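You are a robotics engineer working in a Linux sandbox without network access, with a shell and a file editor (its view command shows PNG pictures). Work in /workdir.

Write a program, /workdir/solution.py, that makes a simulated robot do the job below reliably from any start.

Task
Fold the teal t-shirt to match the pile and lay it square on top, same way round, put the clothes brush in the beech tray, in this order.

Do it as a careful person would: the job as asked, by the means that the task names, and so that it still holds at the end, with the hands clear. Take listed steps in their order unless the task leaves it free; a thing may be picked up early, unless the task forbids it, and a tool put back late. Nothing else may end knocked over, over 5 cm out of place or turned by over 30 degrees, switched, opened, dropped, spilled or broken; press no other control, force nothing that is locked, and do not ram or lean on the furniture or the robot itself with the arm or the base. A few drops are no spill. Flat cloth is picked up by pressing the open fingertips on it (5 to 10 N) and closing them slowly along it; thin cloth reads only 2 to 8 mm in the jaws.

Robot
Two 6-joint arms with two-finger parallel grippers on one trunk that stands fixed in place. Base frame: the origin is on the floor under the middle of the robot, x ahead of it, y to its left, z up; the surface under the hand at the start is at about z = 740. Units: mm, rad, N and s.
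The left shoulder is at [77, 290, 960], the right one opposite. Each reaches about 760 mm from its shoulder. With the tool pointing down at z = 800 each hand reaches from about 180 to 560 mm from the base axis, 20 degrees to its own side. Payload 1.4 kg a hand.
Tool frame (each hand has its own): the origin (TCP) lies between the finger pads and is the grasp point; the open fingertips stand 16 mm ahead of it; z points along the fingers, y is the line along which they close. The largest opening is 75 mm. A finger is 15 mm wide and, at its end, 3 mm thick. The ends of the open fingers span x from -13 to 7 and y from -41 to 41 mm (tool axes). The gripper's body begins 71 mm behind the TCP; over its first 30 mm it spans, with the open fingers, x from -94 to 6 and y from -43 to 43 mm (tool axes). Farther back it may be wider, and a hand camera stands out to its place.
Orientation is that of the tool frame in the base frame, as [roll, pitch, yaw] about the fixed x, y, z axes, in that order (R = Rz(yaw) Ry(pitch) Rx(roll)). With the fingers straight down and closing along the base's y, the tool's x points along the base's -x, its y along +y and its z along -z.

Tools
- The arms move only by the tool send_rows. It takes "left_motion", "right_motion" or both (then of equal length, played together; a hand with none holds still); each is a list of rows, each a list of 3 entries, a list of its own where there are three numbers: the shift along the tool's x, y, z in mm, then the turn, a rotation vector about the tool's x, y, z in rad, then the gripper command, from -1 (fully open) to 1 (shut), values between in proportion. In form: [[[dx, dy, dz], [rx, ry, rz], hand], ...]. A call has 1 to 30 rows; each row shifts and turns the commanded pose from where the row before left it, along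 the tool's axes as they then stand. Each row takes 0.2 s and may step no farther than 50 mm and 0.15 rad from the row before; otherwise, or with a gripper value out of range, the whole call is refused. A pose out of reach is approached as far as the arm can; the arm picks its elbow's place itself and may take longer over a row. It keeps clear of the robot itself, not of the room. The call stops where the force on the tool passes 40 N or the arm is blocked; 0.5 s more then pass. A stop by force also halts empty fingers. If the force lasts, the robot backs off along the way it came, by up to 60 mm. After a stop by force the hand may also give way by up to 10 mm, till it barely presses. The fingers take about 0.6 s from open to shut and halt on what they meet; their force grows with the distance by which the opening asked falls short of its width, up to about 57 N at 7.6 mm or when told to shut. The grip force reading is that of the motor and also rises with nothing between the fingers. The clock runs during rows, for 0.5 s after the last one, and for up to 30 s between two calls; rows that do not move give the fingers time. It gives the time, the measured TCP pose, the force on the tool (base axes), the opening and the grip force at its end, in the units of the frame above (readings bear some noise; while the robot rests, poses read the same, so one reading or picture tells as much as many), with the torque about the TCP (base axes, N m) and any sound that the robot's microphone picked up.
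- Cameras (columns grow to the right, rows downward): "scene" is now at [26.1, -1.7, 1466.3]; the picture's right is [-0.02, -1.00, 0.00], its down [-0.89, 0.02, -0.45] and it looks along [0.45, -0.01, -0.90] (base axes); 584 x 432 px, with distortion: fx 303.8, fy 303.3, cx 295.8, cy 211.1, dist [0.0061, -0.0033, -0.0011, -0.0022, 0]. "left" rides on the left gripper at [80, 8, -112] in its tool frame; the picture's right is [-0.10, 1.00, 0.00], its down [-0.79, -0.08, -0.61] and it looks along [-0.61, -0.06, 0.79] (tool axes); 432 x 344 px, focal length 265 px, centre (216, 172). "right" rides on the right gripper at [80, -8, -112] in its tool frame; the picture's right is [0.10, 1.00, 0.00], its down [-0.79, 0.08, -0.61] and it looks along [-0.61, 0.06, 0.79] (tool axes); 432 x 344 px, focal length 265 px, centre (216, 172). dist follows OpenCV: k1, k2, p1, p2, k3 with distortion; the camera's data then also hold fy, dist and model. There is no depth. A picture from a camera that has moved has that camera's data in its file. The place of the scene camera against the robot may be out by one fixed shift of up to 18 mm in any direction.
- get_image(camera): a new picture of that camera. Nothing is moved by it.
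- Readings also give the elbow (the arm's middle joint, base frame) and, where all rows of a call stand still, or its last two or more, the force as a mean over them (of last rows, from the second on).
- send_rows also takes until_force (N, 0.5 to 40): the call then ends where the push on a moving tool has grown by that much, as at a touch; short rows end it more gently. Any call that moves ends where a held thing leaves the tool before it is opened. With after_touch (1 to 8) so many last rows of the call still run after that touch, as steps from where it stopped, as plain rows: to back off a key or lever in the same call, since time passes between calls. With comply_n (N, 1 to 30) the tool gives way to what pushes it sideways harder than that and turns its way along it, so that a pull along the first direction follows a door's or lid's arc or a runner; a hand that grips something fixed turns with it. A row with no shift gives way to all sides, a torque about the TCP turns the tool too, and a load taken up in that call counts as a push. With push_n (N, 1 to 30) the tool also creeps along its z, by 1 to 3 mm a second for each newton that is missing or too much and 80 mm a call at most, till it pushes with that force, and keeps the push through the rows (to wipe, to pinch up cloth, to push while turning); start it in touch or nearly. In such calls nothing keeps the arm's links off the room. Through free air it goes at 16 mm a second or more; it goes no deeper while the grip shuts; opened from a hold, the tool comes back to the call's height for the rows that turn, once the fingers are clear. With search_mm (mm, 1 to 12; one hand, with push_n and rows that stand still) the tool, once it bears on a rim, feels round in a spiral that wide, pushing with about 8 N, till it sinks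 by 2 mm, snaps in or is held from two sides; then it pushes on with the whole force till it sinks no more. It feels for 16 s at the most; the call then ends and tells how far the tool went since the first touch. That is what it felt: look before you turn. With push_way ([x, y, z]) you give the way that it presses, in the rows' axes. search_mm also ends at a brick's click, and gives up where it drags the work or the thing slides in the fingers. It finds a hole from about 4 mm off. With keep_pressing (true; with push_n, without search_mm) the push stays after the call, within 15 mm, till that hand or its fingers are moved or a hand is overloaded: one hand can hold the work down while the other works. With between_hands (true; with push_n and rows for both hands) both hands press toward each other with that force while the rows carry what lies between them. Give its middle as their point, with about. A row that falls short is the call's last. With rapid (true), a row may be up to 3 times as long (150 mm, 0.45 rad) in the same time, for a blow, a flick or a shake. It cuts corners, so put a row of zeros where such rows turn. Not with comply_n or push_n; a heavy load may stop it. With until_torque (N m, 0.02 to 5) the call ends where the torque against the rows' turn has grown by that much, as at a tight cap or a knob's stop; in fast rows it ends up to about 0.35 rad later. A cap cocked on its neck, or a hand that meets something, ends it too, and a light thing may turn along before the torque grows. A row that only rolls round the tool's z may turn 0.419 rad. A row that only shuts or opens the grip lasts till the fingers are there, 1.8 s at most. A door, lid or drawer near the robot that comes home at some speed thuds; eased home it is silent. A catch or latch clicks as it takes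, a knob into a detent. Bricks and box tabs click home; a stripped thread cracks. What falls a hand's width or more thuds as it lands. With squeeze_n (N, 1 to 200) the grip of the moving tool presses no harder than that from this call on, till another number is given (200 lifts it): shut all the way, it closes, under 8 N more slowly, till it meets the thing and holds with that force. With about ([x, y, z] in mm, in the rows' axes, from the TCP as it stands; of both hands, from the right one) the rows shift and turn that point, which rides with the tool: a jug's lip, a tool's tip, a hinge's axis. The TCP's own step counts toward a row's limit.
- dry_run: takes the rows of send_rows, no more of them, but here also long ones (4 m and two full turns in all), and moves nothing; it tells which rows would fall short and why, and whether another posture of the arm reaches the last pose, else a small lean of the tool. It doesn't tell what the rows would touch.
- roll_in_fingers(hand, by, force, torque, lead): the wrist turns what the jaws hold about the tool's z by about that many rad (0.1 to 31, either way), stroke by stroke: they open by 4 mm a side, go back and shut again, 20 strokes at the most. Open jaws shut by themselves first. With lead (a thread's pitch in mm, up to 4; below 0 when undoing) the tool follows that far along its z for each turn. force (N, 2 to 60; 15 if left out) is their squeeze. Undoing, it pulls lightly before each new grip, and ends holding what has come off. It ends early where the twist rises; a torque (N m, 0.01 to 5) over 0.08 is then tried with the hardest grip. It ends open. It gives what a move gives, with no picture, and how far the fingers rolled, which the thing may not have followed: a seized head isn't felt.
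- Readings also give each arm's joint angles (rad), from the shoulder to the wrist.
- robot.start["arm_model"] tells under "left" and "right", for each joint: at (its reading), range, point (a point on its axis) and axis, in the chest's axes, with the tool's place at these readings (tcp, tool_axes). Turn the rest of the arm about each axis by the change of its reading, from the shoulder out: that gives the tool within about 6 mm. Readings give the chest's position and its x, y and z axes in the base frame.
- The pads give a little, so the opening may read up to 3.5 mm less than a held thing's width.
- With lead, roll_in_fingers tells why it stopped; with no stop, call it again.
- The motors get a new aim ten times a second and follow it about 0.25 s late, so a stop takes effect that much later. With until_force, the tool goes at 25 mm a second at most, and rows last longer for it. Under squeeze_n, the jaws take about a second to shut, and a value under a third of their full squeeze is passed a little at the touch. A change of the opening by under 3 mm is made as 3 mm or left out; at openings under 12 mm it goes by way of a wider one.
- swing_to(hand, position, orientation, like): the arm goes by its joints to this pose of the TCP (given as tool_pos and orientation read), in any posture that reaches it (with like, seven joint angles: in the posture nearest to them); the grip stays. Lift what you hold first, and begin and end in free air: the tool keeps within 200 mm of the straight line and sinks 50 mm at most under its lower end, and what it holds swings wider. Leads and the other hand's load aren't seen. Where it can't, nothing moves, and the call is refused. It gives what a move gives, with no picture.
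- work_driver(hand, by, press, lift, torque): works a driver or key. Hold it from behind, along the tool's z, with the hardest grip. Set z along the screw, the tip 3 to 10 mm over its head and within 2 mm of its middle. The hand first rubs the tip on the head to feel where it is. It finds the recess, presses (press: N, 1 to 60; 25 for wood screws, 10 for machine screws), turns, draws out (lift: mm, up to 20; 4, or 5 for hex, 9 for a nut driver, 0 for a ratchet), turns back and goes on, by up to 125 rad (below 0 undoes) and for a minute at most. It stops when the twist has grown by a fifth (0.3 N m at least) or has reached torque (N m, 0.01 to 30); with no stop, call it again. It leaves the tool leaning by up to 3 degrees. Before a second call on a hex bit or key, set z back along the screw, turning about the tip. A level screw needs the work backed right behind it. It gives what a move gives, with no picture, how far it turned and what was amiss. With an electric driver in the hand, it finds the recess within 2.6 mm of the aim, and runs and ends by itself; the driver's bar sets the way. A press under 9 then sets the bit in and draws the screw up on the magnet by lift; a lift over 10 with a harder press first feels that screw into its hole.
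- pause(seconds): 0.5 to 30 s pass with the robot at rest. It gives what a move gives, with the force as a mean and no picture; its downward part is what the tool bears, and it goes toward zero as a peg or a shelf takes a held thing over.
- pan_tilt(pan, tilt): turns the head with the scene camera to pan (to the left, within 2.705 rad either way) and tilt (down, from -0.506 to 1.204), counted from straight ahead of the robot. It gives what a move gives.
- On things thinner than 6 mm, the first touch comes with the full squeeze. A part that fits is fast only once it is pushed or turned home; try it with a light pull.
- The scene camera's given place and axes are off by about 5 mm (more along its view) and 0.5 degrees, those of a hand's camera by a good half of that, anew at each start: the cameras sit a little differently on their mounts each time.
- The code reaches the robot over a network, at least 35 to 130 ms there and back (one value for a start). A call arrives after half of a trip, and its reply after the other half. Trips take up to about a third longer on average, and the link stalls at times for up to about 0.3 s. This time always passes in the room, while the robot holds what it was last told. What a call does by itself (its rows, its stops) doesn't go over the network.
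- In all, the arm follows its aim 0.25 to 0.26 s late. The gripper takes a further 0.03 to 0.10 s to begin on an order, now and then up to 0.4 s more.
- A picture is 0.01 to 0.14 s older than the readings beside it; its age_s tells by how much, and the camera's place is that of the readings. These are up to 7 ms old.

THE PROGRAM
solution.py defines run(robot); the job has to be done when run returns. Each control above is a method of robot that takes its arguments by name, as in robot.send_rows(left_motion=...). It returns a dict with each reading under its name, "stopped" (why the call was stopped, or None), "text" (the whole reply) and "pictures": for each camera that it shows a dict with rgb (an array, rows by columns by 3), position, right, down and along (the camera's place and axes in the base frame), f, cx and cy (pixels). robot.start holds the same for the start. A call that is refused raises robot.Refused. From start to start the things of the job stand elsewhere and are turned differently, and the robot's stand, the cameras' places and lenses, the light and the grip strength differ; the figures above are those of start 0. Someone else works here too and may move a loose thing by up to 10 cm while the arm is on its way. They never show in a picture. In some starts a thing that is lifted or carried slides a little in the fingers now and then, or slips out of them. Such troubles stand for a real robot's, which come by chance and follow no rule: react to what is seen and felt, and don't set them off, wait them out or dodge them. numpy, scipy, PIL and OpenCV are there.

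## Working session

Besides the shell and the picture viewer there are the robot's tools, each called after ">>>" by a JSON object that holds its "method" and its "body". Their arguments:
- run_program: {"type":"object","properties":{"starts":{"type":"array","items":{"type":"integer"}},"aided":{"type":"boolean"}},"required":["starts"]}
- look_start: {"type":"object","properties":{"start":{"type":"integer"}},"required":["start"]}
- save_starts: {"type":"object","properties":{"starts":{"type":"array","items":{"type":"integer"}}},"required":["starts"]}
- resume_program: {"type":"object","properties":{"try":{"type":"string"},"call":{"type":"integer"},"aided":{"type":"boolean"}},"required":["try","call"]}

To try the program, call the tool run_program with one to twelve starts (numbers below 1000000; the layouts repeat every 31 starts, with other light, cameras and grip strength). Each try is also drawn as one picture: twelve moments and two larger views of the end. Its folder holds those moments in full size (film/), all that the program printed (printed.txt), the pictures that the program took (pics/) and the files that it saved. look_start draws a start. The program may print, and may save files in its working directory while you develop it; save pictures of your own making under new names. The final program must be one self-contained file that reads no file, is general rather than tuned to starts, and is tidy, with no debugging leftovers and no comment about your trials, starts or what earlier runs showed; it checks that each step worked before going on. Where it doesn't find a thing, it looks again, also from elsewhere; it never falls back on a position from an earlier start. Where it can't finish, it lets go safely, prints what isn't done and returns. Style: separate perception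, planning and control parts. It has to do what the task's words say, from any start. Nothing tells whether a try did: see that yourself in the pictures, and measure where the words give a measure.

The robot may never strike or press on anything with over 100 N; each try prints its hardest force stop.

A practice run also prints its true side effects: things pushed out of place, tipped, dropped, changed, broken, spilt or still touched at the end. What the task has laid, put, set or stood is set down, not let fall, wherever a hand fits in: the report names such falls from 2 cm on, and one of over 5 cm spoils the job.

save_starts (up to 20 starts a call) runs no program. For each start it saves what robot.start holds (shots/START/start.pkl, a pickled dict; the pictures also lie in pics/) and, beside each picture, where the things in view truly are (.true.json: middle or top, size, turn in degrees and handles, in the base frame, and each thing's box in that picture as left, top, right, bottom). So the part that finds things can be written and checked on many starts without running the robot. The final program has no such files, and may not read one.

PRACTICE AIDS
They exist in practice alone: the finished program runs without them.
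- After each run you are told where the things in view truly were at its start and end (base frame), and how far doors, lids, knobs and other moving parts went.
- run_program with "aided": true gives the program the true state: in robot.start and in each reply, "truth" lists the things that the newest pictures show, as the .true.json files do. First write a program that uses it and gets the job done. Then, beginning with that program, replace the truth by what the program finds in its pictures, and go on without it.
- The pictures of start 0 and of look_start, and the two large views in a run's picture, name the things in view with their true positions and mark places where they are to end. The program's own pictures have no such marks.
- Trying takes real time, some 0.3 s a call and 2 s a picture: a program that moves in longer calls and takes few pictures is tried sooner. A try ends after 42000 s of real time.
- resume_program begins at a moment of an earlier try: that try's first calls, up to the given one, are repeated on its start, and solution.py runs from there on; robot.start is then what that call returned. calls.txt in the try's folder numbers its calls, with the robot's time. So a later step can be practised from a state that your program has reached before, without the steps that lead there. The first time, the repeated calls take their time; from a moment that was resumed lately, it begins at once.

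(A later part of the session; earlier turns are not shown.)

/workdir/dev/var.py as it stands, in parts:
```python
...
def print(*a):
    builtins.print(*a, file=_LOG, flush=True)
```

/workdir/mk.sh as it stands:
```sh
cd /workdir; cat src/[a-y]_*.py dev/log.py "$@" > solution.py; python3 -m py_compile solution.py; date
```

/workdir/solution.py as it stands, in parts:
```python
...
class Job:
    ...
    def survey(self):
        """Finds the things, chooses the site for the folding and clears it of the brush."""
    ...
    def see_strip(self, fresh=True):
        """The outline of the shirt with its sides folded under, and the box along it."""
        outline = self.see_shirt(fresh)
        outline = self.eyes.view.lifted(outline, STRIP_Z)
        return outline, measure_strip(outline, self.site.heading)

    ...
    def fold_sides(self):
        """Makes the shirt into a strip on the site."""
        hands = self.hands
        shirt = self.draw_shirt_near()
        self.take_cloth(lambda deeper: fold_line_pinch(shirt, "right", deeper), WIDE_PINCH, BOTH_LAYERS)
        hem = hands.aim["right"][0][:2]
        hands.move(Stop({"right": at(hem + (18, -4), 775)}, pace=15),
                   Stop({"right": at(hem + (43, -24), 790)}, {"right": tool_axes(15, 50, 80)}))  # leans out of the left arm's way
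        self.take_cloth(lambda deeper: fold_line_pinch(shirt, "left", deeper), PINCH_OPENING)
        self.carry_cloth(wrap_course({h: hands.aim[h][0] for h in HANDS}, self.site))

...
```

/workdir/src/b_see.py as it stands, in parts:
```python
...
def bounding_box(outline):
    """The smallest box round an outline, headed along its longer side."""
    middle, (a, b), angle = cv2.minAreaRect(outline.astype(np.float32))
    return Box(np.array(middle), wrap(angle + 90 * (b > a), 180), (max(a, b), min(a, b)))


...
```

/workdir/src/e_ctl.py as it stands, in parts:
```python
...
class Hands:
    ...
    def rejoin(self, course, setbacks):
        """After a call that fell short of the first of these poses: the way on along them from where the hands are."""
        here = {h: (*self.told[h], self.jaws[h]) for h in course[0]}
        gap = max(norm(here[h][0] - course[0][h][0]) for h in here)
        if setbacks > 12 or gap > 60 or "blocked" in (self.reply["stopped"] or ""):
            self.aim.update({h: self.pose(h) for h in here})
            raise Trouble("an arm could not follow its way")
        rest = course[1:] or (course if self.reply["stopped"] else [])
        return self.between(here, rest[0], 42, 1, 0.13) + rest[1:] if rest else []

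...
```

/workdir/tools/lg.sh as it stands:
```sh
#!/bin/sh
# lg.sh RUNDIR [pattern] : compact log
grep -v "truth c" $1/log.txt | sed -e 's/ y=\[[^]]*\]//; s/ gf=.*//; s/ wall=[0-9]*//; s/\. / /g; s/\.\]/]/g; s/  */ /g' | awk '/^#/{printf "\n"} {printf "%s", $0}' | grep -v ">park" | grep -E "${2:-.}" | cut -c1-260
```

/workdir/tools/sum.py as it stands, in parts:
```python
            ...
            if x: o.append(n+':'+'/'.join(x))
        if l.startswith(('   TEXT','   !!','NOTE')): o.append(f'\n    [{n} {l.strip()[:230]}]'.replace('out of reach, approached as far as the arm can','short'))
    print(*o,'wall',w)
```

```bash
cd /workdir && cat > dev/e38.py <<'E'

def run(robot):
    job = Job(robot)
    job.survey(); job.fold_sides(); print(job.see_strip()[1])
E
sh mk.sh dev/e38.py; sed -i 's/tool_axes(15, 50, 80)/tool_axes(15, 32, 80)/' solution.py
```

```text
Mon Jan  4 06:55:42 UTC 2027
```

>>> {"method": "run_program", "body": {"starts": [283], "aided": true}}

```text
start 283: the program ran to its end; ended at 123 s after 69 calls; force stops 0; side effects: none; picture: runs/067_start283/film.png
truly, at the start (base frame, mm): teal t-shirt middle [450.0, 96.0, 747.0], its own corners (two of the hem, then the upper outer ends) [[286.0, 257.0, 742.0], [268.0, -27.0, 742.0], [484.0, -143.0, 742.0], [562.0, 321.0, 742.0]], the middle of its top edge [639.0, 68.0, 746.0], 67% lying open; clothes brush middle [423.0, 406.0, 756.0], turned -74.0 degrees; tee tray top [633.0, -328.0, 745.0], turned -79.0 degrees; folded teal t-shirt middle [359.0, -341.0, 771.0], turned -90.0 degrees; folded teal t-shirt middle [356.0, -338.0, 750.0], turned -92.0 degrees
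truly, at the end (base frame, mm): teal t-shirt middle [442.0, 208.0, 747.0], its own corners (two of the hem, then the upper outer ends) [[371.0, -36.0, 741.0], [447.0, -46.0, 742.0], [406.0, 339.0, 741.0], [535.0, 333.0, 746.0]], the middle of its top edge [491.0, 419.0, 742.0], 51% lying open; clothes brush middle [287.0, 539.0, 756.0], turned -9.0 degrees; tee tray top [633.0, -328.0, 745.0], turned -79.0 degrees; folded teal t-shirt middle [359.0, -341.0, 771.0], turned -90.0 degrees; folded teal t-shirt middle [356.0, -338.0, 750.0], turned -92.0 degrees
Box(middle=array([440.0100516 , 190.70342139]), heading=76.55479319504066, size=(np.float64(474.5206504201484), 196.25054971283637))
```

```bash
cd /workdir && sh tools/lg.sh runs/067_start283 | grep fold_sides | sed -e 's/out of reach, approached as far as the arm can//g' | cut -c1-250
```

```text
#45 fold_sides>take_cloth>pinch t=76.2  r tip=[292 161 762] err=[1 3 4] rot=7 z=[-0.11 0.08 -0.99] F=[1 2 1] op=42.8
#46 fold_sides>take_cloth>pinch t=80.0  r tip=[287 155 745] err=[-2 -1 3] rot=8 z=[-0.14 0.05 -0.99] F=[-2 -4 3] op=3.4 PINCH right [290 157] 3.4
#47 pic right fold_sides>take_cloth
#48 fold_sides t=83.0  r tip=[335 130 789] err=[ 2 -1 -1] rot=1 z=[ 0.1 0.51 -0.85] F=[ 4 4 -2] op=3.4
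#49 fold_sides>take_cloth>pinch t=86.7  l tip=[638 143 764] err=[2 0 6] rot=2 z=[ 0.45 -0.01 -0.89] F=[-1 1 1] op=38.4
#50 fold_sides>take_cloth>pinch t=88.4  l tip=[637 143 749] err=[3 0 7] rot=2 z=[ 0.44 -0.01 -0.9 ] F=[-3 2 2] op=38.4 TEXT ['left hand : row 5 (row 5: the arm would meet the other arm; short by 4.0 mm and 0.017 ra
#51 fold_sides>take_cloth>pinch t=89.3  l tip=[637 143 749] err=[3 1 7] rot=2 z=[ 0.44 -0.01 -0.9 ] F=[-4 1 2] op=38.4 TEXT ['left hand : row 1 (row 1: the arm would meet the other arm; short by 10.0 mm and 0.035 r
#52 fold_sides>take_cloth>pinch t=90.1  l tip=[637 143 749] err=[3 1 7] rot=2 z=[ 0.44 -0.01 -0.9 ] F=[-3 1 3] op=38.4 TEXT ['left hand : row 1 (row 1: the arm would meet the other arm; short by 17.0 mm and 0.035 r
#53 fold_sides>take_cloth>pinch t=90.9  l tip=[637 143 749] err=[3 1 7] rot=2 z=[ 0.44 -0.01 -0.9 ] F=[-2 1 3] op=38.4 TEXT ['left hand : row 1 (row 1: the arm would meet the other arm; short by 23.0 mm and 0.052 r
#54 fold_sides>take_cloth>pinch t=92.3  l tip=[638 143 749] err=[ 4 -0 8] rot=2 z=[ 0.44 -0.01 -0.9 ] F=[-2 -0 3] op=32.3 TEXT ['left hand : row 1 (row 1: the arm would meet the other arm; short by 25.0 mm and 0.05
#55 fold_sides>take_cloth>pinch t=93.6  l tip=[640 142 748] err=[ 6 -1 7] rot=2 z=[ 0.45 -0.02 -0.89] F=[ 3 -0 4] op=26.5 TEXT ['left hand : row 1 (row 1: the arm would meet the other arm; short by 26.0 mm and 0.05
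#56 fold_sides>take_cloth>pinch t=95.0  l tip=[640 142 749] err=[ 6 -1 7] rot=3 z=[ 0.45 -0.02 -0.89] F=[-4 1 2] op=20.4 TEXT ['left hand : row 1 (row 1: the arm would meet the other arm; short by 27.0 mm and 0.052
#57 fold_sides>take_cloth>pinch t=96.3  l tip=[640 141 749] err=[ 6 -2 7] rot=3 z=[ 0.45 -0.02 -0.89] F=[0 0 3] op=15.0 TEXT ['left hand : row 1 (row 1: the arm would meet the other arm; short by 28.0 mm and 0.07 r
#58 fold_sides>take_cloth>pinch t=97.6  l tip=[640 141 749] err=[ 6 -2 7] rot=3 z=[ 0.45 -0.02 -0.89] F=[ 0 -0 4] op=2.7 TEXT ['left hand : row 1 (row 1: the arm would meet the other arm; short by 26.0 mm and 0.052
#59 fold_sides>take_cloth>pinch t=98.5  l tip=[640 141 749] err=[ 6 -2 7] rot=3 z=[ 0.45 -0.02 -0.89] F=[-0 0 5] op=2.7 TEXT ['left hand : row 1 (row 1: the arm would meet the other arm; short by 21.0 mm and 0.052 
#60 fold_sides>take_cloth>pinch t=99.3  l tip=[640 141 749] err=[ 6 -2 7] rot=3 z=[ 0.45 -0.02 -0.89] F=[0 0 5] op=2.7 TEXT ['left hand : row 1 (row 1: the arm would meet the other arm; short by 17.0 mm and 0.035 r
#61 fold_sides>take_cloth>pinch t=100.2  l tip=[639 141 749] err=[ 5 -2 7] rot=3 z=[ 0.45 -0.02 -0.89] F=[-7 3 3] op=2.7 TEXT ['left hand : row 1 (row 1: the arm would meet the other arm; short by 12.0 mm and 0.035
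#62 pic left fold_sides>take_cloth
#63 fold_sides>carry_cloth t=106.8  l tip=[ 399 436 1144] err=[-8 2 1] rot=1 z=[ 0.7 -0.18 -0.7 ] F=[3 2 2] op=2.4 r tip=[ 302 -3 1136] err=[-1 2 -3] rot=1 z=[ 0.85 -0.06 -0.53] F=[0 4 2] op=3.1
#64 fold_sides>carry_cloth t=111.5  l tip=[654 374 919] err=[ 0 -2 9] rot=2 z=[ 0.58 -0.16 -0.8 ] F=[6 1 1] op=2.4 r tip=[548 -60 904] err=[1 0 0] rot=0 z=[ 0.56 -0.15 -0.82] F=[-4 -4 0] op=3.1
#65 fold_sides>carry_cloth t=116.0  l tip=[408 436 759] err=[5 1 7] rot=2 z=[ 0.37 -0.08 -0.93] F=[ 1 -1 1] op=2.4 r tip=[306 -2 756] err=[4 2 4] rot=1 z=[ 0.34 -0.09 -0.93] F=[1 0 2] op=3.1
#66 fold_sides>carry_cloth t=118.4  l tip=[401 438 838] err=[3 2 8] rot=2 z=[ 0.04 0 -1 ] F=[-1 0 -1] op=29.9 r tip=[297 -2 831] err=[0 1 1] rot=0 z=[ 0.01 -0 -1 ] F=[-0 -1 -2] op=29.9
```

```bash
cd /workdir && sed -i 's/setbacks > 12/setbacks > 15/' src/e_ctl.py && sh mk.sh && cp -r src dev/src_068
```

```text
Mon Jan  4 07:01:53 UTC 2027
```

>>> {"method": "run_program", "body": {"starts": [1120,1128,1164,1068,297,1034,1096,1116,1024,1090,1030,1163], "aided": true}}

```text
start 1120: the program ran to its end; ended at 274 s after 138 calls; force stops 0; side effects: none; picture: runs/068_start1120/film.png
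truly, at the start (base frame, mm): teal t-shirt middle [450.0, 96.0, 747.0], its own corners (two of the hem, then the upper outer ends) [[286.0, 257.0, 742.0], [268.0, -27.0, 742.0], [484.0, -143.0, 742.0], [562.0, 321.0, 742.0]], the middle of its top edge [639.0, 68.0, 746.0], 67% lying open; clothes brush middle [423.0, 406.0, 756.0], turned -74.0 degrees; tee tray top [633.0, -328.0, 745.0], turned -79.0 degrees; folded teal t-shirt middle [359.0, -341.0, 771.0], turned -90.0 degrees; folded teal t-shirt middle [356.0, -338.0, 750.0], turned -92.0 degrees
truly, at the end (base frame, mm): teal t-shirt middle [358.0, -349.0, 793.0], its own corners (two of the hem, then the upper outer ends) [[463.0, -335.0, 789.0], [451.0, -417.0, 791.0], [421.0, -317.0, 791.0], [417.0, -389.0, 795.0]], the middle of its top edge [479.0, -333.0, 783.0], 29% lying open; clothes brush middle [626.0, -327.0, 761.0], turned 11.0 degrees; tee tray top [633.0, -328.0, 745.0], turned -79.0 degrees; folded teal t-shirt middle [377.0, -344.0, 750.0], turned -88.0 degrees; wheel knob middle [470.0, 580.0, 749.0], turned -90.0 degrees

start 1128: the program ran to its end; ended at 308 s after 151 calls; force stops 0; side effects: none; picture: runs/068_start1128/film.png
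truly, at the start (base frame, mm): teal t-shirt middle [434.0, 37.0, 747.0], its own corners (two of the hem, then the upper outer ends) [[270.0, 198.0, 742.0], [252.0, -86.0, 742.0], [468.0, -202.0, 743.0], [546.0, 262.0, 743.0]], the middle of its top edge [623.0, 9.0, 746.0], 67% lying open; clothes brush middle [429.0, 329.0, 756.0], turned 33.0 degrees; folded teal t-shirt middle [361.0, -416.0, 771.0], turned -89.0 degrees; folded teal t-shirt middle [358.0, -412.0, 750.0], turned -91.0 degrees; beech tray middle [625.0, -296.0, 752.0], turned -76.0 degrees; wheel knob middle [470.0, 530.0, 749.0], turned -90.0 degrees
truly, at the end (base frame, mm): teal t-shirt middle [349.0, -422.0, 793.0], its own corners (two of the hem, then the upper outer ends) [[458.0, -381.0, 786.0], [454.0, -493.0, 789.0], [398.0, -372.0, 791.0], [406.0, -473.0, 800.0]], the middle of its top edge [471.0, -412.0, 783.0], 28% lying open; clothes brush middle [618.0, -287.0, 761.0], turned -168.0 degrees; tee tray top [625.0, -296.0, 745.0], turned -76.0 degrees; folded teal t-shirt middle [355.0, -417.0, 771.0], turned -88.0 degrees; folded teal t-shirt middle [364.0, -413.0, 750.0], turned -88.0 degrees; wheel knob middle [470.0, 530.0, 749.0], turned -90.0 degrees

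start 1164: the program ran to its end; ended at 281 s after 138 calls; force stops 0; side effects: none; picture: runs/068_start1164/film.png
truly, at the start (base frame, mm): teal t-shirt middle [468.0, 86.0, 747.0], its own corners (two of the hem, then the upper outer ends) [[298.0, 240.0, 742.0], [291.0, -44.0, 742.0], [511.0, -152.0, 742.0], [571.0, 315.0, 742.0]], the middle of its top edge [659.0, 65.0, 746.0], 67% lying open; clothes brush middle [445.0, 414.0, 756.0], turned 134.0 degrees; tee tray top [601.0, -346.0, 745.0], turned -100.0 degrees; folded teal t-shirt middle [356.0, -302.0, 771.0], turned -88.0 degrees; folded teal t-shirt middle [353.0, -298.0, 750.0], turned -91.0 degrees; beech tray middle [601.0, -346.0, 752.0], turned -100.0 degrees
truly, at the end (base frame, mm): teal t-shirt middle [346.0, -303.0, 792.0], its own corners (two of the hem, then the upper outer ends) [[444.0, -258.0, 789.0], [457.0, -344.0, 790.0], [377.0, -249.0, 791.0], [409.0, -356.0, 797.0]], the middle of its top edge [472.0, -289.0, 783.0], 28% lying open; clothes brush middle [600.0, -352.0, 761.0], turned -12.0 degrees; tee tray top [601.0, -347.0, 745.0], turned -100.0 degrees; folded teal t-shirt middle [374.0, -298.0, 750.0], turned -86.0 degrees

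start 1068: the program ran to its end; ended at 272 s after 134 calls; force stops 0; side effects: none; picture: runs/068_start1068/film.png
truly, at the start (base frame, mm): teal t-shirt middle [453.0, 79.0, 747.0], its own corners (two of the hem, then the upper outer ends) [[290.0, 241.0, 742.0], [270.0, -43.0, 742.0], [486.0, -160.0, 742.0], [566.0, 304.0, 742.0]], the middle of its top edge [642.0, 50.0, 746.0], 66% lying open; clothes brush middle [371.0, 373.0, 756.0], turned -37.0 degrees; tee tray top [708.0, -222.0, 745.0], turned -109.0 degrees; folded teal t-shirt middle [361.0, -311.0, 771.0], turned -89.0 degrees; folded teal t-shirt middle [358.0, -307.0, 750.0], turned -91.0 degrees; wheel knob middle [470.0, 580.0, 749.0], turned -90.0 degrees
truly, at the end (base frame, mm): teal t-shirt middle [360.0, -315.0, 793.0], its own corners (two of the hem, then the upper outer ends) [[459.0, -275.0, 791.0], [469.0, -385.0, 790.0], [412.0, -281.0, 790.0], [422.0, -359.0, 793.0]], the middle of its top edge [483.0, -313.0, 782.0], 29% lying open; clothes brush middle [734.0, -223.0, 761.0], turned -25.0 degrees; tee tray top [713.0, -224.0, 745.0], turned -108.0 degrees; folded teal t-shirt middle [374.0, -307.0, 750.0], turned -87.0 degrees; wheel knob middle [470.0, 580.0, 749.0], turned -90.0 degrees

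start 297: the program ran to its end; ended at 285 s after 139 calls; force stops 0; side effects: none; picture: runs/068_start297/film.png
truly, at the start (base frame, mm): teal t-shirt middle [384.0, -13.0, 747.0], its own corners (two of the hem, then the upper outer ends) [[220.0, 148.0, 742.0], [202.0, -136.0, 742.0], [418.0, -252.0, 743.0], [496.0, 212.0, 743.0]], the middle of its top edge [573.0, -41.0, 746.0], 67% lying open; clothes brush middle [454.0, 258.0, 756.0], turned 87.0 degrees; folded teal t-shirt middle [305.0, -397.0, 771.0], turned -89.0 degrees; folded teal t-shirt middle [302.0, -393.0, 750.0], turned -92.0 degrees
truly, at the end (base frame, mm): teal t-shirt middle [309.0, -399.0, 793.0], its own corners (two of the hem, then the upper outer ends) [[415.0, -366.0, 789.0], [413.0, -466.0, 788.0], [358.0, -341.0, 791.0], [356.0, -459.0, 799.0]], the middle of its top edge [436.0, -400.0, 783.0], 28% lying open; clothes brush middle [612.0, -380.0, 761.0], turned 172.0 degrees; tee tray top [610.0, -385.0, 745.0], turned -95.0 degrees; folded teal t-shirt middle [319.0, -393.0, 771.0], turned -91.0 degrees; folded teal t-shirt middle [337.0, -391.0, 750.0], turned -89.0 degrees; wheel knob middle [420.0, 480.0, 749.0], turned -90.0 degrees; yellow slider middle [422.0, 552.0, 757.0], turned -102.0 degrees

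start 1034: the program ran to its end; ended at 297 s after 146 calls; force stops 0; side effects: none; picture: runs/068_start1034/film.png
truly, at the start (base frame, mm): teal t-shirt middle [516.0, 96.0, 747.0], its own corners (two of the hem, then the upper outer ends) [[355.0, 260.0, 742.0], [332.0, -24.0, 742.0], [546.0, -144.0, 742.0], [632.0, 320.0, 742.0]], the middle of its top edge [705.0, 64.0, 746.0], 67% lying open; clothes brush middle [431.0, 441.0, 756.0], turned -138.0 degrees; tee tray top [664.0, -284.0, 745.0], turned -102.0 degrees; folded teal t-shirt middle [411.0, -302.0, 771.0], turned -91.0 degrees; folded teal t-shirt middle [408.0, -300.0, 750.0], turned -93.0 degrees
truly, at the end (base frame, mm): teal t-shirt middle [407.0, -300.0, 793.0], its own corners (two of the hem, then the upper outer ends) [[517.0, -277.0, 789.0], [514.0, -356.0, 790.0], [455.0, -267.0, 791.0], [458.0, -342.0, 795.0]], the middle of its top edge [528.0, -305.0, 783.0], 29% lying open; clothes brush middle [665.0, -298.0, 761.0], turned 164.0 degrees; tee tray top [664.0, -285.0, 745.0], turned -102.0 degrees; folded teal t-shirt middle [411.0, -306.0, 771.0], turned -93.0 degrees; folded teal t-shirt middle [413.0, -299.0, 750.0], turned -89.0 degrees

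start 1096: the program ran to its end; ended at 299 s after 143 calls; force stops 0; side effects: none; picture: runs/068_start1096/film.png
truly, at the start (base frame, mm): teal t-shirt middle [516.0, 96.0, 747.0], its own corners (two of the hem, then the upper outer ends) [[355.0, 260.0, 742.0], [332.0, -24.0, 742.0], [546.0, -144.0, 742.0], [632.0, 320.0, 742.0]], the middle of its top edge [705.0, 65.0, 746.0], 67% lying open; clothes brush middle [431.0, 441.0, 756.0], turned -138.0 degrees; tee tray top [664.0, -284.0, 745.0], turned -102.0 degrees; folded teal t-shirt middle [411.0, -302.0, 771.0], turned -91.0 degrees; folded teal t-shirt middle [408.0, -300.0, 750.0], turned -93.0 degrees; beech tray middle [664.0, -284.0, 752.0], turned -102.0 degrees
truly, at the end (base frame, mm): teal t-shirt middle [395.0, -306.0, 793.0], its own corners (two of the hem, then the upper outer ends) [[506.0, -270.0, 787.0], [500.0, -347.0, 790.0], [442.0, -250.0, 791.0], [450.0, -369.0, 797.0]], the middle of its top edge [516.0, -299.0, 783.0], 27% lying open; clothes brush middle [664.0, -292.0, 761.0], turned 169.0 degrees; tee tray top [664.0, -284.0, 745.0], turned -102.0 degrees; folded teal t-shirt middle [405.0, -308.0, 771.0], turned -89.0 degrees; folded teal t-shirt middle [421.0, -304.0, 750.0], turned -88.0 degrees

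start 1116: the program ran to its end; ended at 278 s after 139 calls; force stops 0; side effects: none; picture: runs/068_start1116/film.png
truly, at the start (base frame, mm): teal t-shirt middle [384.0, 37.0, 747.0], its own corners (two of the hem, then the upper outer ends) [[220.0, 198.0, 742.0], [202.0, -86.0, 742.0], [418.0, -202.0, 743.0], [496.0, 262.0, 743.0]], the middle of its top edge [573.0, 9.0, 746.0], 67% lying open; clothes brush middle [303.0, 333.0, 756.0], turned 114.0 degrees; tee tray top [519.0, -367.0, 745.0], turned -95.0 degrees; folded teal t-shirt middle [306.0, -395.0, 771.0], turned -91.0 degrees; folded teal t-shirt middle [303.0, -392.0, 750.0], turned -93.0 degrees; beech tray middle [519.0, -367.0, 752.0], turned -95.0 degrees
truly, at the end (base frame, mm): teal t-shirt middle [314.0, -393.0, 793.0], its own corners (two of the hem, then the upper outer ends) [[419.0, -369.0, 789.0], [422.0, -456.0, 790.0], [363.0, -340.0, 791.0], [370.0, -437.0, 797.0]], the middle of its top edge [433.0, -384.0, 780.0], 27% lying open; clothes brush middle [519.0, -378.0, 761.0], turned -4.0 degrees; tee tray top [519.0, -367.0, 745.0], turned -95.0 degrees; folded teal t-shirt middle [312.0, -392.0, 771.0], turned -92.0 degrees; folded teal t-shirt middle [326.0, -392.0, 750.0], turned -91.0 degrees; beech tray middle [519.0, -367.0, 752.0], turned -95.0 degrees; wheel knob middle [420.0, 530.0, 749.0], turned -90.0 degrees; yellow slider middle [422.0, 602.0, 757.0], turned -102.0 degrees

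start 1024: the program ran to its end; ended at 276 s after 139 calls; force stops 0; side effects: none; picture: runs/068_start1024/film.png
truly, at the start (base frame, mm): teal t-shirt middle [438.0, 56.0, 747.0], its own corners (two of the hem, then the upper outer ends) [[274.0, 217.0, 742.0], [256.0, -67.0, 742.0], [472.0, -183.0, 742.0], [550.0, 281.0, 742.0]], the middle of its top edge [627.0, 27.0, 746.0], 67% lying open; clothes brush middle [266.0, 273.0, 756.0], turned -1.0 degrees; tee tray top [575.0, -381.0, 745.0], turned -78.0 degrees; folded teal t-shirt middle [311.0, -351.0, 771.0], turned -85.0 degrees; folded teal t-shirt middle [312.0, -344.0, 750.0], turned -88.0 degrees; beech tray middle [575.0, -381.0, 752.0], turned -78.0 degrees
truly, at the end (base frame, mm): teal t-shirt middle [317.0, -347.0, 792.0], its own corners (two of the hem, then the upper outer ends) [[424.0, -344.0, 788.0], [410.0, -429.0, 789.0], [364.0, -300.0, 791.0], [380.0, -392.0, 795.0]], the middle of its top edge [443.0, -338.0, 784.0], 30% lying open; clothes brush middle [578.0, -392.0, 761.0], turned 13.0 degrees; tee tray top [575.0, -381.0, 745.0], turned -78.0 degrees; folded teal t-shirt middle [338.0, -341.0, 750.0], turned -87.0 degrees; wheel knob middle [420.0, 530.0, 749.0], turned -90.0 degrees; beech tray middle [575.0, -381.0, 752.0], turned -78.0 degrees; yellow slider middle [422.0, 602.0, 757.0], turned -102.0 degrees

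start 1090: the program ran to its end; ended at 283 s after 145 calls; force stops 0; side effects: none; picture: runs/068_start1090/film.png
truly, at the start (base frame, mm): teal t-shirt middle [434.0, 87.0, 747.0], its own corners (two of the hem, then the upper outer ends) [[271.0, 248.0, 742.0], [252.0, -36.0, 742.0], [468.0, -152.0, 743.0], [546.0, 312.0, 743.0]], the middle of its top edge [623.0, 59.0, 746.0], 67% lying open; clothes brush middle [455.0, 420.0, 756.0], turned 103.0 degrees; folded teal t-shirt middle [360.0, -311.0, 771.0], turned -89.0 degrees; folded teal t-shirt middle [358.0, -308.0, 750.0], turned -91.0 degrees; wheel knob middle [470.0, 580.0, 749.0], turned -90.0 degrees; yellow slider middle [472.0, 652.0, 757.0], turned -102.0 degrees
truly, at the end (base frame, mm): teal t-shirt middle [357.0, -311.0, 793.0], its own corners (two of the hem, then the upper outer ends) [[461.0, -283.0, 789.0], [468.0, -368.0, 788.0], [405.0, -252.0, 791.0], [419.0, -357.0, 794.0]], the middle of its top edge [479.0, -298.0, 783.0], 28% lying open; clothes brush middle [622.0, -211.0, 761.0], turned 157.0 degrees; tee tray top [617.0, -216.0, 745.0], turned -110.0 degrees; folded teal t-shirt middle [365.0, -310.0, 771.0], turned -87.0 degrees; folded teal t-shirt middle [373.0, -305.0, 750.0], turned -87.0 degrees; wheel knob middle [470.0, 580.0, 749.0], turned -90.0 degrees

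start 1030: the program ran to its end; ended at 205 s after 113 calls; force stops 0; side effects: tee pile was pushed out of place; picture: runs/068_start1030/film.png
truly, at the start (base frame, mm): teal t-shirt middle [425.0, 80.0, 747.0], its own corners (two of the hem, then the upper outer ends) [[264.0, 245.0, 742.0], [239.0, -38.0, 743.0], [454.0, -159.0, 744.0], [541.0, 303.0, 743.0]], the middle of its top edge [614.0, 46.0, 746.0], 66% lying open; clothes brush middle [424.0, 396.0, 756.0], turned 6.0 degrees; tee tray top [550.0, -203.0, 745.0], turned -100.0 degrees; wheel knob middle [420.0, 580.0, 749.0], turned -90.0 degrees; folded teal t-shirt middle [307.0, -304.0, 771.0], turned -89.0 degrees; yellow slider middle [422.0, 652.0, 757.0], turned -102.0 degrees; folded teal t-shirt middle [304.0, -301.0, 750.0], turned -92.0 degrees; red slider middle [422.0, 735.0, 757.0], turned -82.0 degrees; stop peg middle [495.0, 680.0, 755.0], turned -90.0 degrees; beech tray middle [550.0, -203.0, 752.0], turned -100.0 degrees; blue slider middle [422.0, 818.0, 757.0], turned -85.0 degrees
truly, at the end (base frame, mm): teal t-shirt middle [406.0, 2.0, 762.0], its own corners (two of the hem, then the upper outer ends) [[382.0, -45.0, 741.0], [439.0, -66.0, 741.0], [341.0, 53.0, 742.0], [479.0, 56.0, 749.0]], the middle of its top edge [430.0, 142.0, 742.0], 25% lying open; clothes brush middle [285.0, 531.0, 756.0], turned -10.0 degrees; tee tray top [550.0, -203.0, 745.0], turned -100.0 degrees; folded teal t-shirt middle [321.0, -183.0, 771.0], turned -66.0 degrees; folded teal t-shirt middle [351.0, -189.0, 750.0], turned -43.0 degrees; wheel knob middle [420.0, 580.0, 749.0], turned -90.0 degrees
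Stopped: an arm could not follow its way.
Stopped: the pile could not be put back.
Not done: fold the t-shirt and lay it on the pile.
Not done: put the clothes brush in the tray.

start 1163: the program ran to its end; ended at 311 s after 151 calls; force stops 0; side effects: none; picture: runs/068_start1163/film.png
truly, at the start (base frame, mm): teal t-shirt middle [509.0, -53.0, 747.0], its own corners (two of the hem, then the upper outer ends) [[351.0, 114.0, 742.0], [322.0, -169.0, 742.0], [534.0, -293.0, 742.0], [629.0, 168.0, 742.0]], the middle of its top edge [697.0, -88.0, 746.0], 67% lying open; clothes brush middle [460.0, 302.0, 756.0], turned -80.0 degrees; tee tray top [624.0, -452.0, 745.0], turned -72.0 degrees; wheel knob middle [470.0, 430.0, 749.0], turned -90.0 degrees; yellow slider middle [472.0, 502.0, 757.0], turned -102.0 degrees; red slider middle [472.0, 585.0, 757.0], turned -82.0 degrees; stop peg middle [545.0, 530.0, 755.0], turned -90.0 degrees; blue slider middle [472.0, 668.0, 757.0], turned -85.0 degrees; folded teal t-shirt middle [357.0, -476.0, 771.0], turned -87.0 degrees; folded teal t-shirt middle [356.0, -471.0, 750.0], turned -89.0 degrees; treat wheel middle [570.0, 630.0, 749.0], turned -90.0 degrees
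truly, at the end (base frame, mm): teal t-shirt middle [363.0, -476.0, 793.0], its own corners (two of the hem, then the upper outer ends) [[459.0, -421.0, 789.0], [478.0, -537.0, 787.0], [399.0, -442.0, 790.0], [426.0, -517.0, 796.0]], the middle of its top edge [488.0, -473.0, 783.0], 29% lying open; clothes brush middle [635.0, -464.0, 761.0], turned -160.0 degrees; tee tray top [624.0, -452.0, 745.0], turned -72.0 degrees; folded teal t-shirt middle [374.0, -476.0, 771.0], turned -88.0 degrees; folded teal t-shirt middle [388.0, -466.0, 750.0], turned -85.0 degrees; wheel knob middle [470.0, 430.0, 749.0], turned -90.0 degrees; yellow slider middle [472.0, 502.0, 757.0], turned -102.0 degrees
```

```bash
cd /workdir; sh tools/lg.sh runs/068_start1030 | grep -E "fetch_pile|fold_onto|give_up" | sed -e 's/out of reach, approached as far as the arm can//g; s/ z=\[[^]]*\]//g; s/Box(np.array//g' | head -42 | cut -c1-230; grep TEXT runs/068_start1030/log.txt | sed -e 's/out of reach, approached as far as the arm can//g' | cut -c1-250 | head -8
```

```text
#58 pic scene fetch_pile>see_strip>see_shirt truth folded [307.0, -304.0, 771.0] 1.0 truth folded [304.0, -301.0, 750.0] -2.0 SEEN t-shirt ndarray NOTE measure_strip ([438., 189]), 75.9, (475, 185)) SEEN pile ([309., -303]), -0.2,
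#59 fetch_pile>push_pile t=114.8  r tip=[ 364 -447 751] err=[-2 2 0] rot=1 F=[-2 0 2] op=75.0
#60 fetch_pile>push_pile>feel_table t=116.2  r tip=[ 365 -447 742] err=[-1 2 4] rot=1 F=[-1 0 5] op=75.0
#61 fetch_pile>push_pile t=118.1  r tip=[ 363 -412 743] err=[-3 7 -2] rot=2 F=[ 3 -2 -0] op=75.0
#62 fetch_pile>push_pile t=119.5  r tip=[ 385 -353 744] err=[-4 6 -1] rot=1 F=[-3 0 0] op=75.0
#63 fetch_pile>push_pile t=121.1  r tip=[ 390 -273 744] err=[-4 5 -0] rot=1 F=[-2 -0 1] op=75.0
#64 fetch_pile>push_pile t=122.3  r tip=[ 403 -287 746] err=[1 2 1] rot=0 F=[-3 0 1] op=75.0
#65 fetch_pile>push_pile t=124.0  r tip=[ 416 -312 863] err=[ 1 -0 3] rot=0 F=[-3 2 -2] op=75.0
#67 pic scene fetch_pile>push_pile>see_pile truth folded [279.0, -212.0, 771.0] 34.0 truth folded [277.0, -212.0, 750.0] 30.0 SEEN pile ([280., -213]), 33.2, (234, 204))
#68 fetch_pile t=132.7  l tip=[320 -66 751] err=[-0 3 -4] rot=1 F=[-3 4 1] op=54.7 r tip=[ 249 -366 756] err=[-3 -1 -1] rot=1 F=[-1 0 1] op=56.0
#69 fetch_pile>feel_table t=134.3  l tip=[321 -69 748] err=[ 1 1 10] rot=0 F=[-1 4 7] op=54.8 r tip=[ 249 -365 742] err=[-3 -0 4] rot=1 F=[-1 -1 7] op=56.1
#70 fetch_pile t=136.2  l tip=[319 -84 752] err=[2 2 3] rot=0 F=[-1 5 4] op=54.8 r tip=[ 252 -349 747] err=[-3 -1 1] rot=1 F=[ 1 -3 -1] op=56.1
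#71 fetch_pile t=137.6  l tip=[316 -67 749] err=[10 1 2] rot=2 F=[ 6 1 -2] op=54.9 r tip=[ 279 -341 745] err=[-15 -5 -1] rot=4 F=[-3 -4 -0] op=56.2
#72 fetch_pile t=139.1  l tip=[307 -53 748] err=[14 4 1] rot=3 F=[2 4 0] op=54.8 r tip=[ 337 -329 744] err=[-10 -8 -2] rot=3 F=[-2 -4 1] op=56.1
#73 fetch_pile t=140.8  l tip=[295 -44 747] err=[15 10 0] rot=3 F=[1 4 1] op=54.9 r tip=[ 407 -298 744] err=[-2 -9 -3] rot=3 F=[-2 -3 1] op=56.1
#74 fetch_pile t=143.8  l tip=[267 -34 859] err=[ 1 0 -0] rot=0 F=[ 1 2 -2] op=54.7 r tip=[ 422 -310 862] err=[-1 -0 0] rot=1 F=[-1 0 -2] op=56.0
#76 pic scene fetch_pile>see_pile truth folded [345.0, -173.0, 771.0] 74.0 truth folded [341.0, -168.0, 750.0] 69.0 SEEN pile ([344., -172]), 72.4, (234, 204)) SEEN t-shirt ndarray NOTE measure_strip ([437., 188]), 75.8, (477, 185
#77 fold_onto_pile>take_cloth>pinch t=152.0  l tip=[364 206 767] err=[-4 2 -3] rot=1 F=[1 1 3] op=42.7 r tip=[514 166 769] err=[-4 -2 -1] rot=3 F=[-1 -0 2] op=41.0
#78 fold_onto_pile>take_cloth>pinch t=156.6  l tip=[369 203 744] err=[-2 1 -3] rot=1 F=[ 2 -1 -1] op=4.0 r tip=[523 174 750] err=[2 5 3] rot=3 F=[0 1 4] op=4.0 PINCH left [364 205] 4.0
#79 pic left fold_onto_pile>take_cloth PINCH right [513 167] 4.0
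#80 pic right fold_onto_pile>take_cloth NOTE askew 0.5 0.0
#81 fold_onto_pile>carry_cloth t=158.8  l tip=[366 204 764] err=[-1 0 -1] rot=2 F=[-1 -1 -1] op=3.9 r tip=[516 167 758] err=[-6 2 -7] rot=3 F=[-2 -3 -1] op=3.9 !! strain fold_onto_pile>carry_cloth 0.04 {} {'left': [313
#82 fold_onto_pile>carry_cloth t=165.5  l tip=[314 -2 869] err=[ 54 189 -23] rot=14 F=[-1 5 -2] op=3.7 r tip=[461 -42 864] err=[ 47 195 -28] rot=12 F=[ 2 3 -0] op=3.9
#83 fold_onto_pile>carry_cloth t=166.3  l tip=[314 -2 869] err=[ 54 189 -23] rot=14 F=[-1 2 0] op=3.7 r tip=[461 -43 866] err=[ 47 194 -26] rot=11 F=[ 2 3 -1] op=3.9 TEXT ['left hand out of reach, approached as far as t
#84 fold_onto_pile>carry_cloth t=167.2  l tip=[314 -2 869] err=[ 54 189 -23] rot=14 F=[-0 3 0] op=3.7 r tip=[461 -43 866] err=[ 47 194 -26] rot=11 F=[ 2 2 -1] op=3.9 TEXT ['left hand out of reach, approached as far as t
#85 fold_onto_pile>carry_cloth t=168.0  l tip=[314 -2 869] err=[ 54 189 -23] rot=14 F=[ 0 3 -0] op=3.7 r tip=[461 -43 866] err=[ 47 194 -26] rot=11 F=[ 2 3 -1] op=3.9 TEXT ['left hand out of reach, approached as far as 
#86 fold_onto_pile>carry_cloth t=168.8  l tip=[314 -2 869] err=[ 54 189 -23] rot=14 F=[ 0 2 -0] op=3.7 r tip=[461 -43 866] err=[ 47 194 -26] rot=11 F=[2 3 0] op=3.9 TEXT ['left hand out of reach, approached as far as th
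#87 fold_onto_pile>carry_cloth t=169.6  l tip=[314 -2 869] err=[ 54 189 -23] rot=14 F=[ 1 2 -1] op=3.7 r tip=[461 -43 866] err=[ 47 194 -26] rot=11 F=[ 2 3 -1] op=3.9 TEXT ['left hand out of reach, approached as far as 
#88 fold_onto_pile>carry_cloth t=170.3  l tip=[314 -2 869] err=[ 54 189 -23] rot=14 F=[ 1 3 -0] op=3.7 r tip=[461 -43 866] err=[ 47 194 -26] rot=11 F=[2 3 0] op=3.9 TEXT ['left hand out of reach, approached as far as th
#89 fold_onto_pile>carry_cloth t=171.1  l tip=[314 -2 869] err=[ 54 189 -23] rot=14 F=[-1 3 -1] op=3.7 r tip=[461 -43 866] err=[ 47 194 -26] rot=11 F=[1 3 0] op=3.9 TEXT ['left hand out of reach, approached as far as th
#90 fold_onto_pile>carry_cloth t=171.9  l tip=[314 -2 869] err=[ 54 189 -23] rot=14 F=[1 3 0] op=3.7 r tip=[461 -43 866] err=[ 47 194 -26] rot=11 F=[1 2 0] op=3.9 TEXT ['left hand out of reach, approached as far as the 
#91 fold_onto_pile>carry_cloth t=172.7  l tip=[314 -2 869] err=[ 54 189 -23] rot=14 F=[-1 3 -0] op=3.7 r tip=[461 -43 866] err=[ 47 194 -26] rot=11 F=[ 1 3 -0] op=3.9 TEXT ['left hand out of reach, approached as far as 
#92 fold_onto_pile>carry_cloth t=173.5  l tip=[314 -2 869] err=[ 54 189 -23] rot=14 F=[-0 4 -1] op=3.7 r tip=[461 -43 866] err=[ 47 194 -26] rot=11 F=[ 1 1 -1] op=3.9 TEXT ['left hand out of reach, approached as far as 
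#93 fold_onto_pile>carry_cloth t=174.3  l tip=[314 -2 869] err=[ 54 189 -23] rot=14 F=[-0 2 -1] op=3.7 r tip=[461 -43 866] err=[ 47 194 -26] rot=11 F=[ 1 2 -0] op=3.9 TEXT ['left hand out of reach, approached as far as 
#94 fold_onto_pile>carry_cloth t=175.1  l tip=[314 -2 869] err=[ 54 189 -23] rot=14 F=[-1 2 -0] op=3.7 r tip=[461 -43 866] err=[ 47 194 -26] rot=11 F=[ 0 3 -1] op=3.9 TEXT ['left hand out of reach, approached as far as 
#95 fold_onto_pile>carry_cloth t=175.9  l tip=[314 -2 869] err=[ 54 189 -23] rot=14 F=[-1 2 0] op=3.7 r tip=[461 -43 866] err=[ 47 194 -26] rot=11 F=[ 1 2 -1] op=3.9 TEXT ['left hand out of reach, approached as far as t
#96 fold_onto_pile>carry_cloth t=176.7  l tip=[314 -2 869] err=[ 54 189 -23] rot=14 F=[-0 2 -0] op=3.7 r tip=[461 -43 866] err=[ 47 194 -26] rot=11 F=[ 1 3 -1] op=3.9 TEXT ['left hand out of reach, approached as far as 
#97 fold_onto_pile>carry_cloth t=177.5  l tip=[314 -2 869] err=[ 54 189 -23] rot=14 F=[-1 2 0] op=3.7 r tip=[461 -43 866] err=[ 47 194 -26] rot=11 F=[ 1 2 -1] op=3.9 TEXT ['left hand out of reach, approached as far as t
#98 fold_onto_pile>carry_cloth t=178.3  l tip=[314 -2 869] err=[ 54 189 -23] rot=14 F=[-0 2 -0] op=3.7 r tip=[461 -43 866] err=[ 47 194 -26] rot=11 F=[1 2 0] op=3.9 TEXT ['left hand out of reach, approached as far as th
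#99 give_up>set_down t=179.5  l tip=[316 -5 858] err=[ 1 -3 -11] rot=1 F=[ 1 -2 1] op=3.9 r tip=[462 -43 863] err=[ 1 -0 -3] rot=0 F=[1 2 1] op=3.9 TEXT ['right hand : row 
#100 give_up>set_down>let_go t=182.5  l tip=[299 -8 916] err=[-1 -1 -1] rot=1 F=[ 2 -4 1] op=60.5 r tip=[444 -37 916] err=[-0 9 -5] rot=6 F=[ 5 3 -0] op=60.0
#102 pic scene give_up>see_pile truth folded [345.0, -173.0, 771.0] 74.0 truth folded [341.0, -168.0, 750.0] 69.0 SEEN pile ([344., -171]), 72.7, (234, 204))
   TEXT ['left hand : row 1 (row 1: the arm would meet the other arm; short by 2.0 mm and 0.105 rad)']
   TEXT ['left hand : row 1 (row 1: the arm would meet the other arm; short by 3.0 mm and 0.105 rad)']
   TEXT ['left hand : row 1 (row 1: the arm would meet the other arm; short by 5.0 mm and 0.105 rad)']
   TEXT ['left hand : row 1 (row 1: the arm would meet the other arm; short by 6.0 mm and 0.105 rad)']
   TEXT ['left hand : row 1 (row 1: the arm would meet the other arm; short by 5.0 mm and 0.105 rad)']
   TEXT ['left hand : row 1 (row 1: the arm would meet the other arm; short by 6.0 mm and 0.105 rad)']
   TEXT ['left hand : row 1 (row 1: the arm would meet the other arm; short by 6.0 mm and 0.105 rad)']
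   TEXT ['left hand : row 1 (row 1: the arm would meet the other arm; short by 6.0 mm and 0.105 rad)']
```

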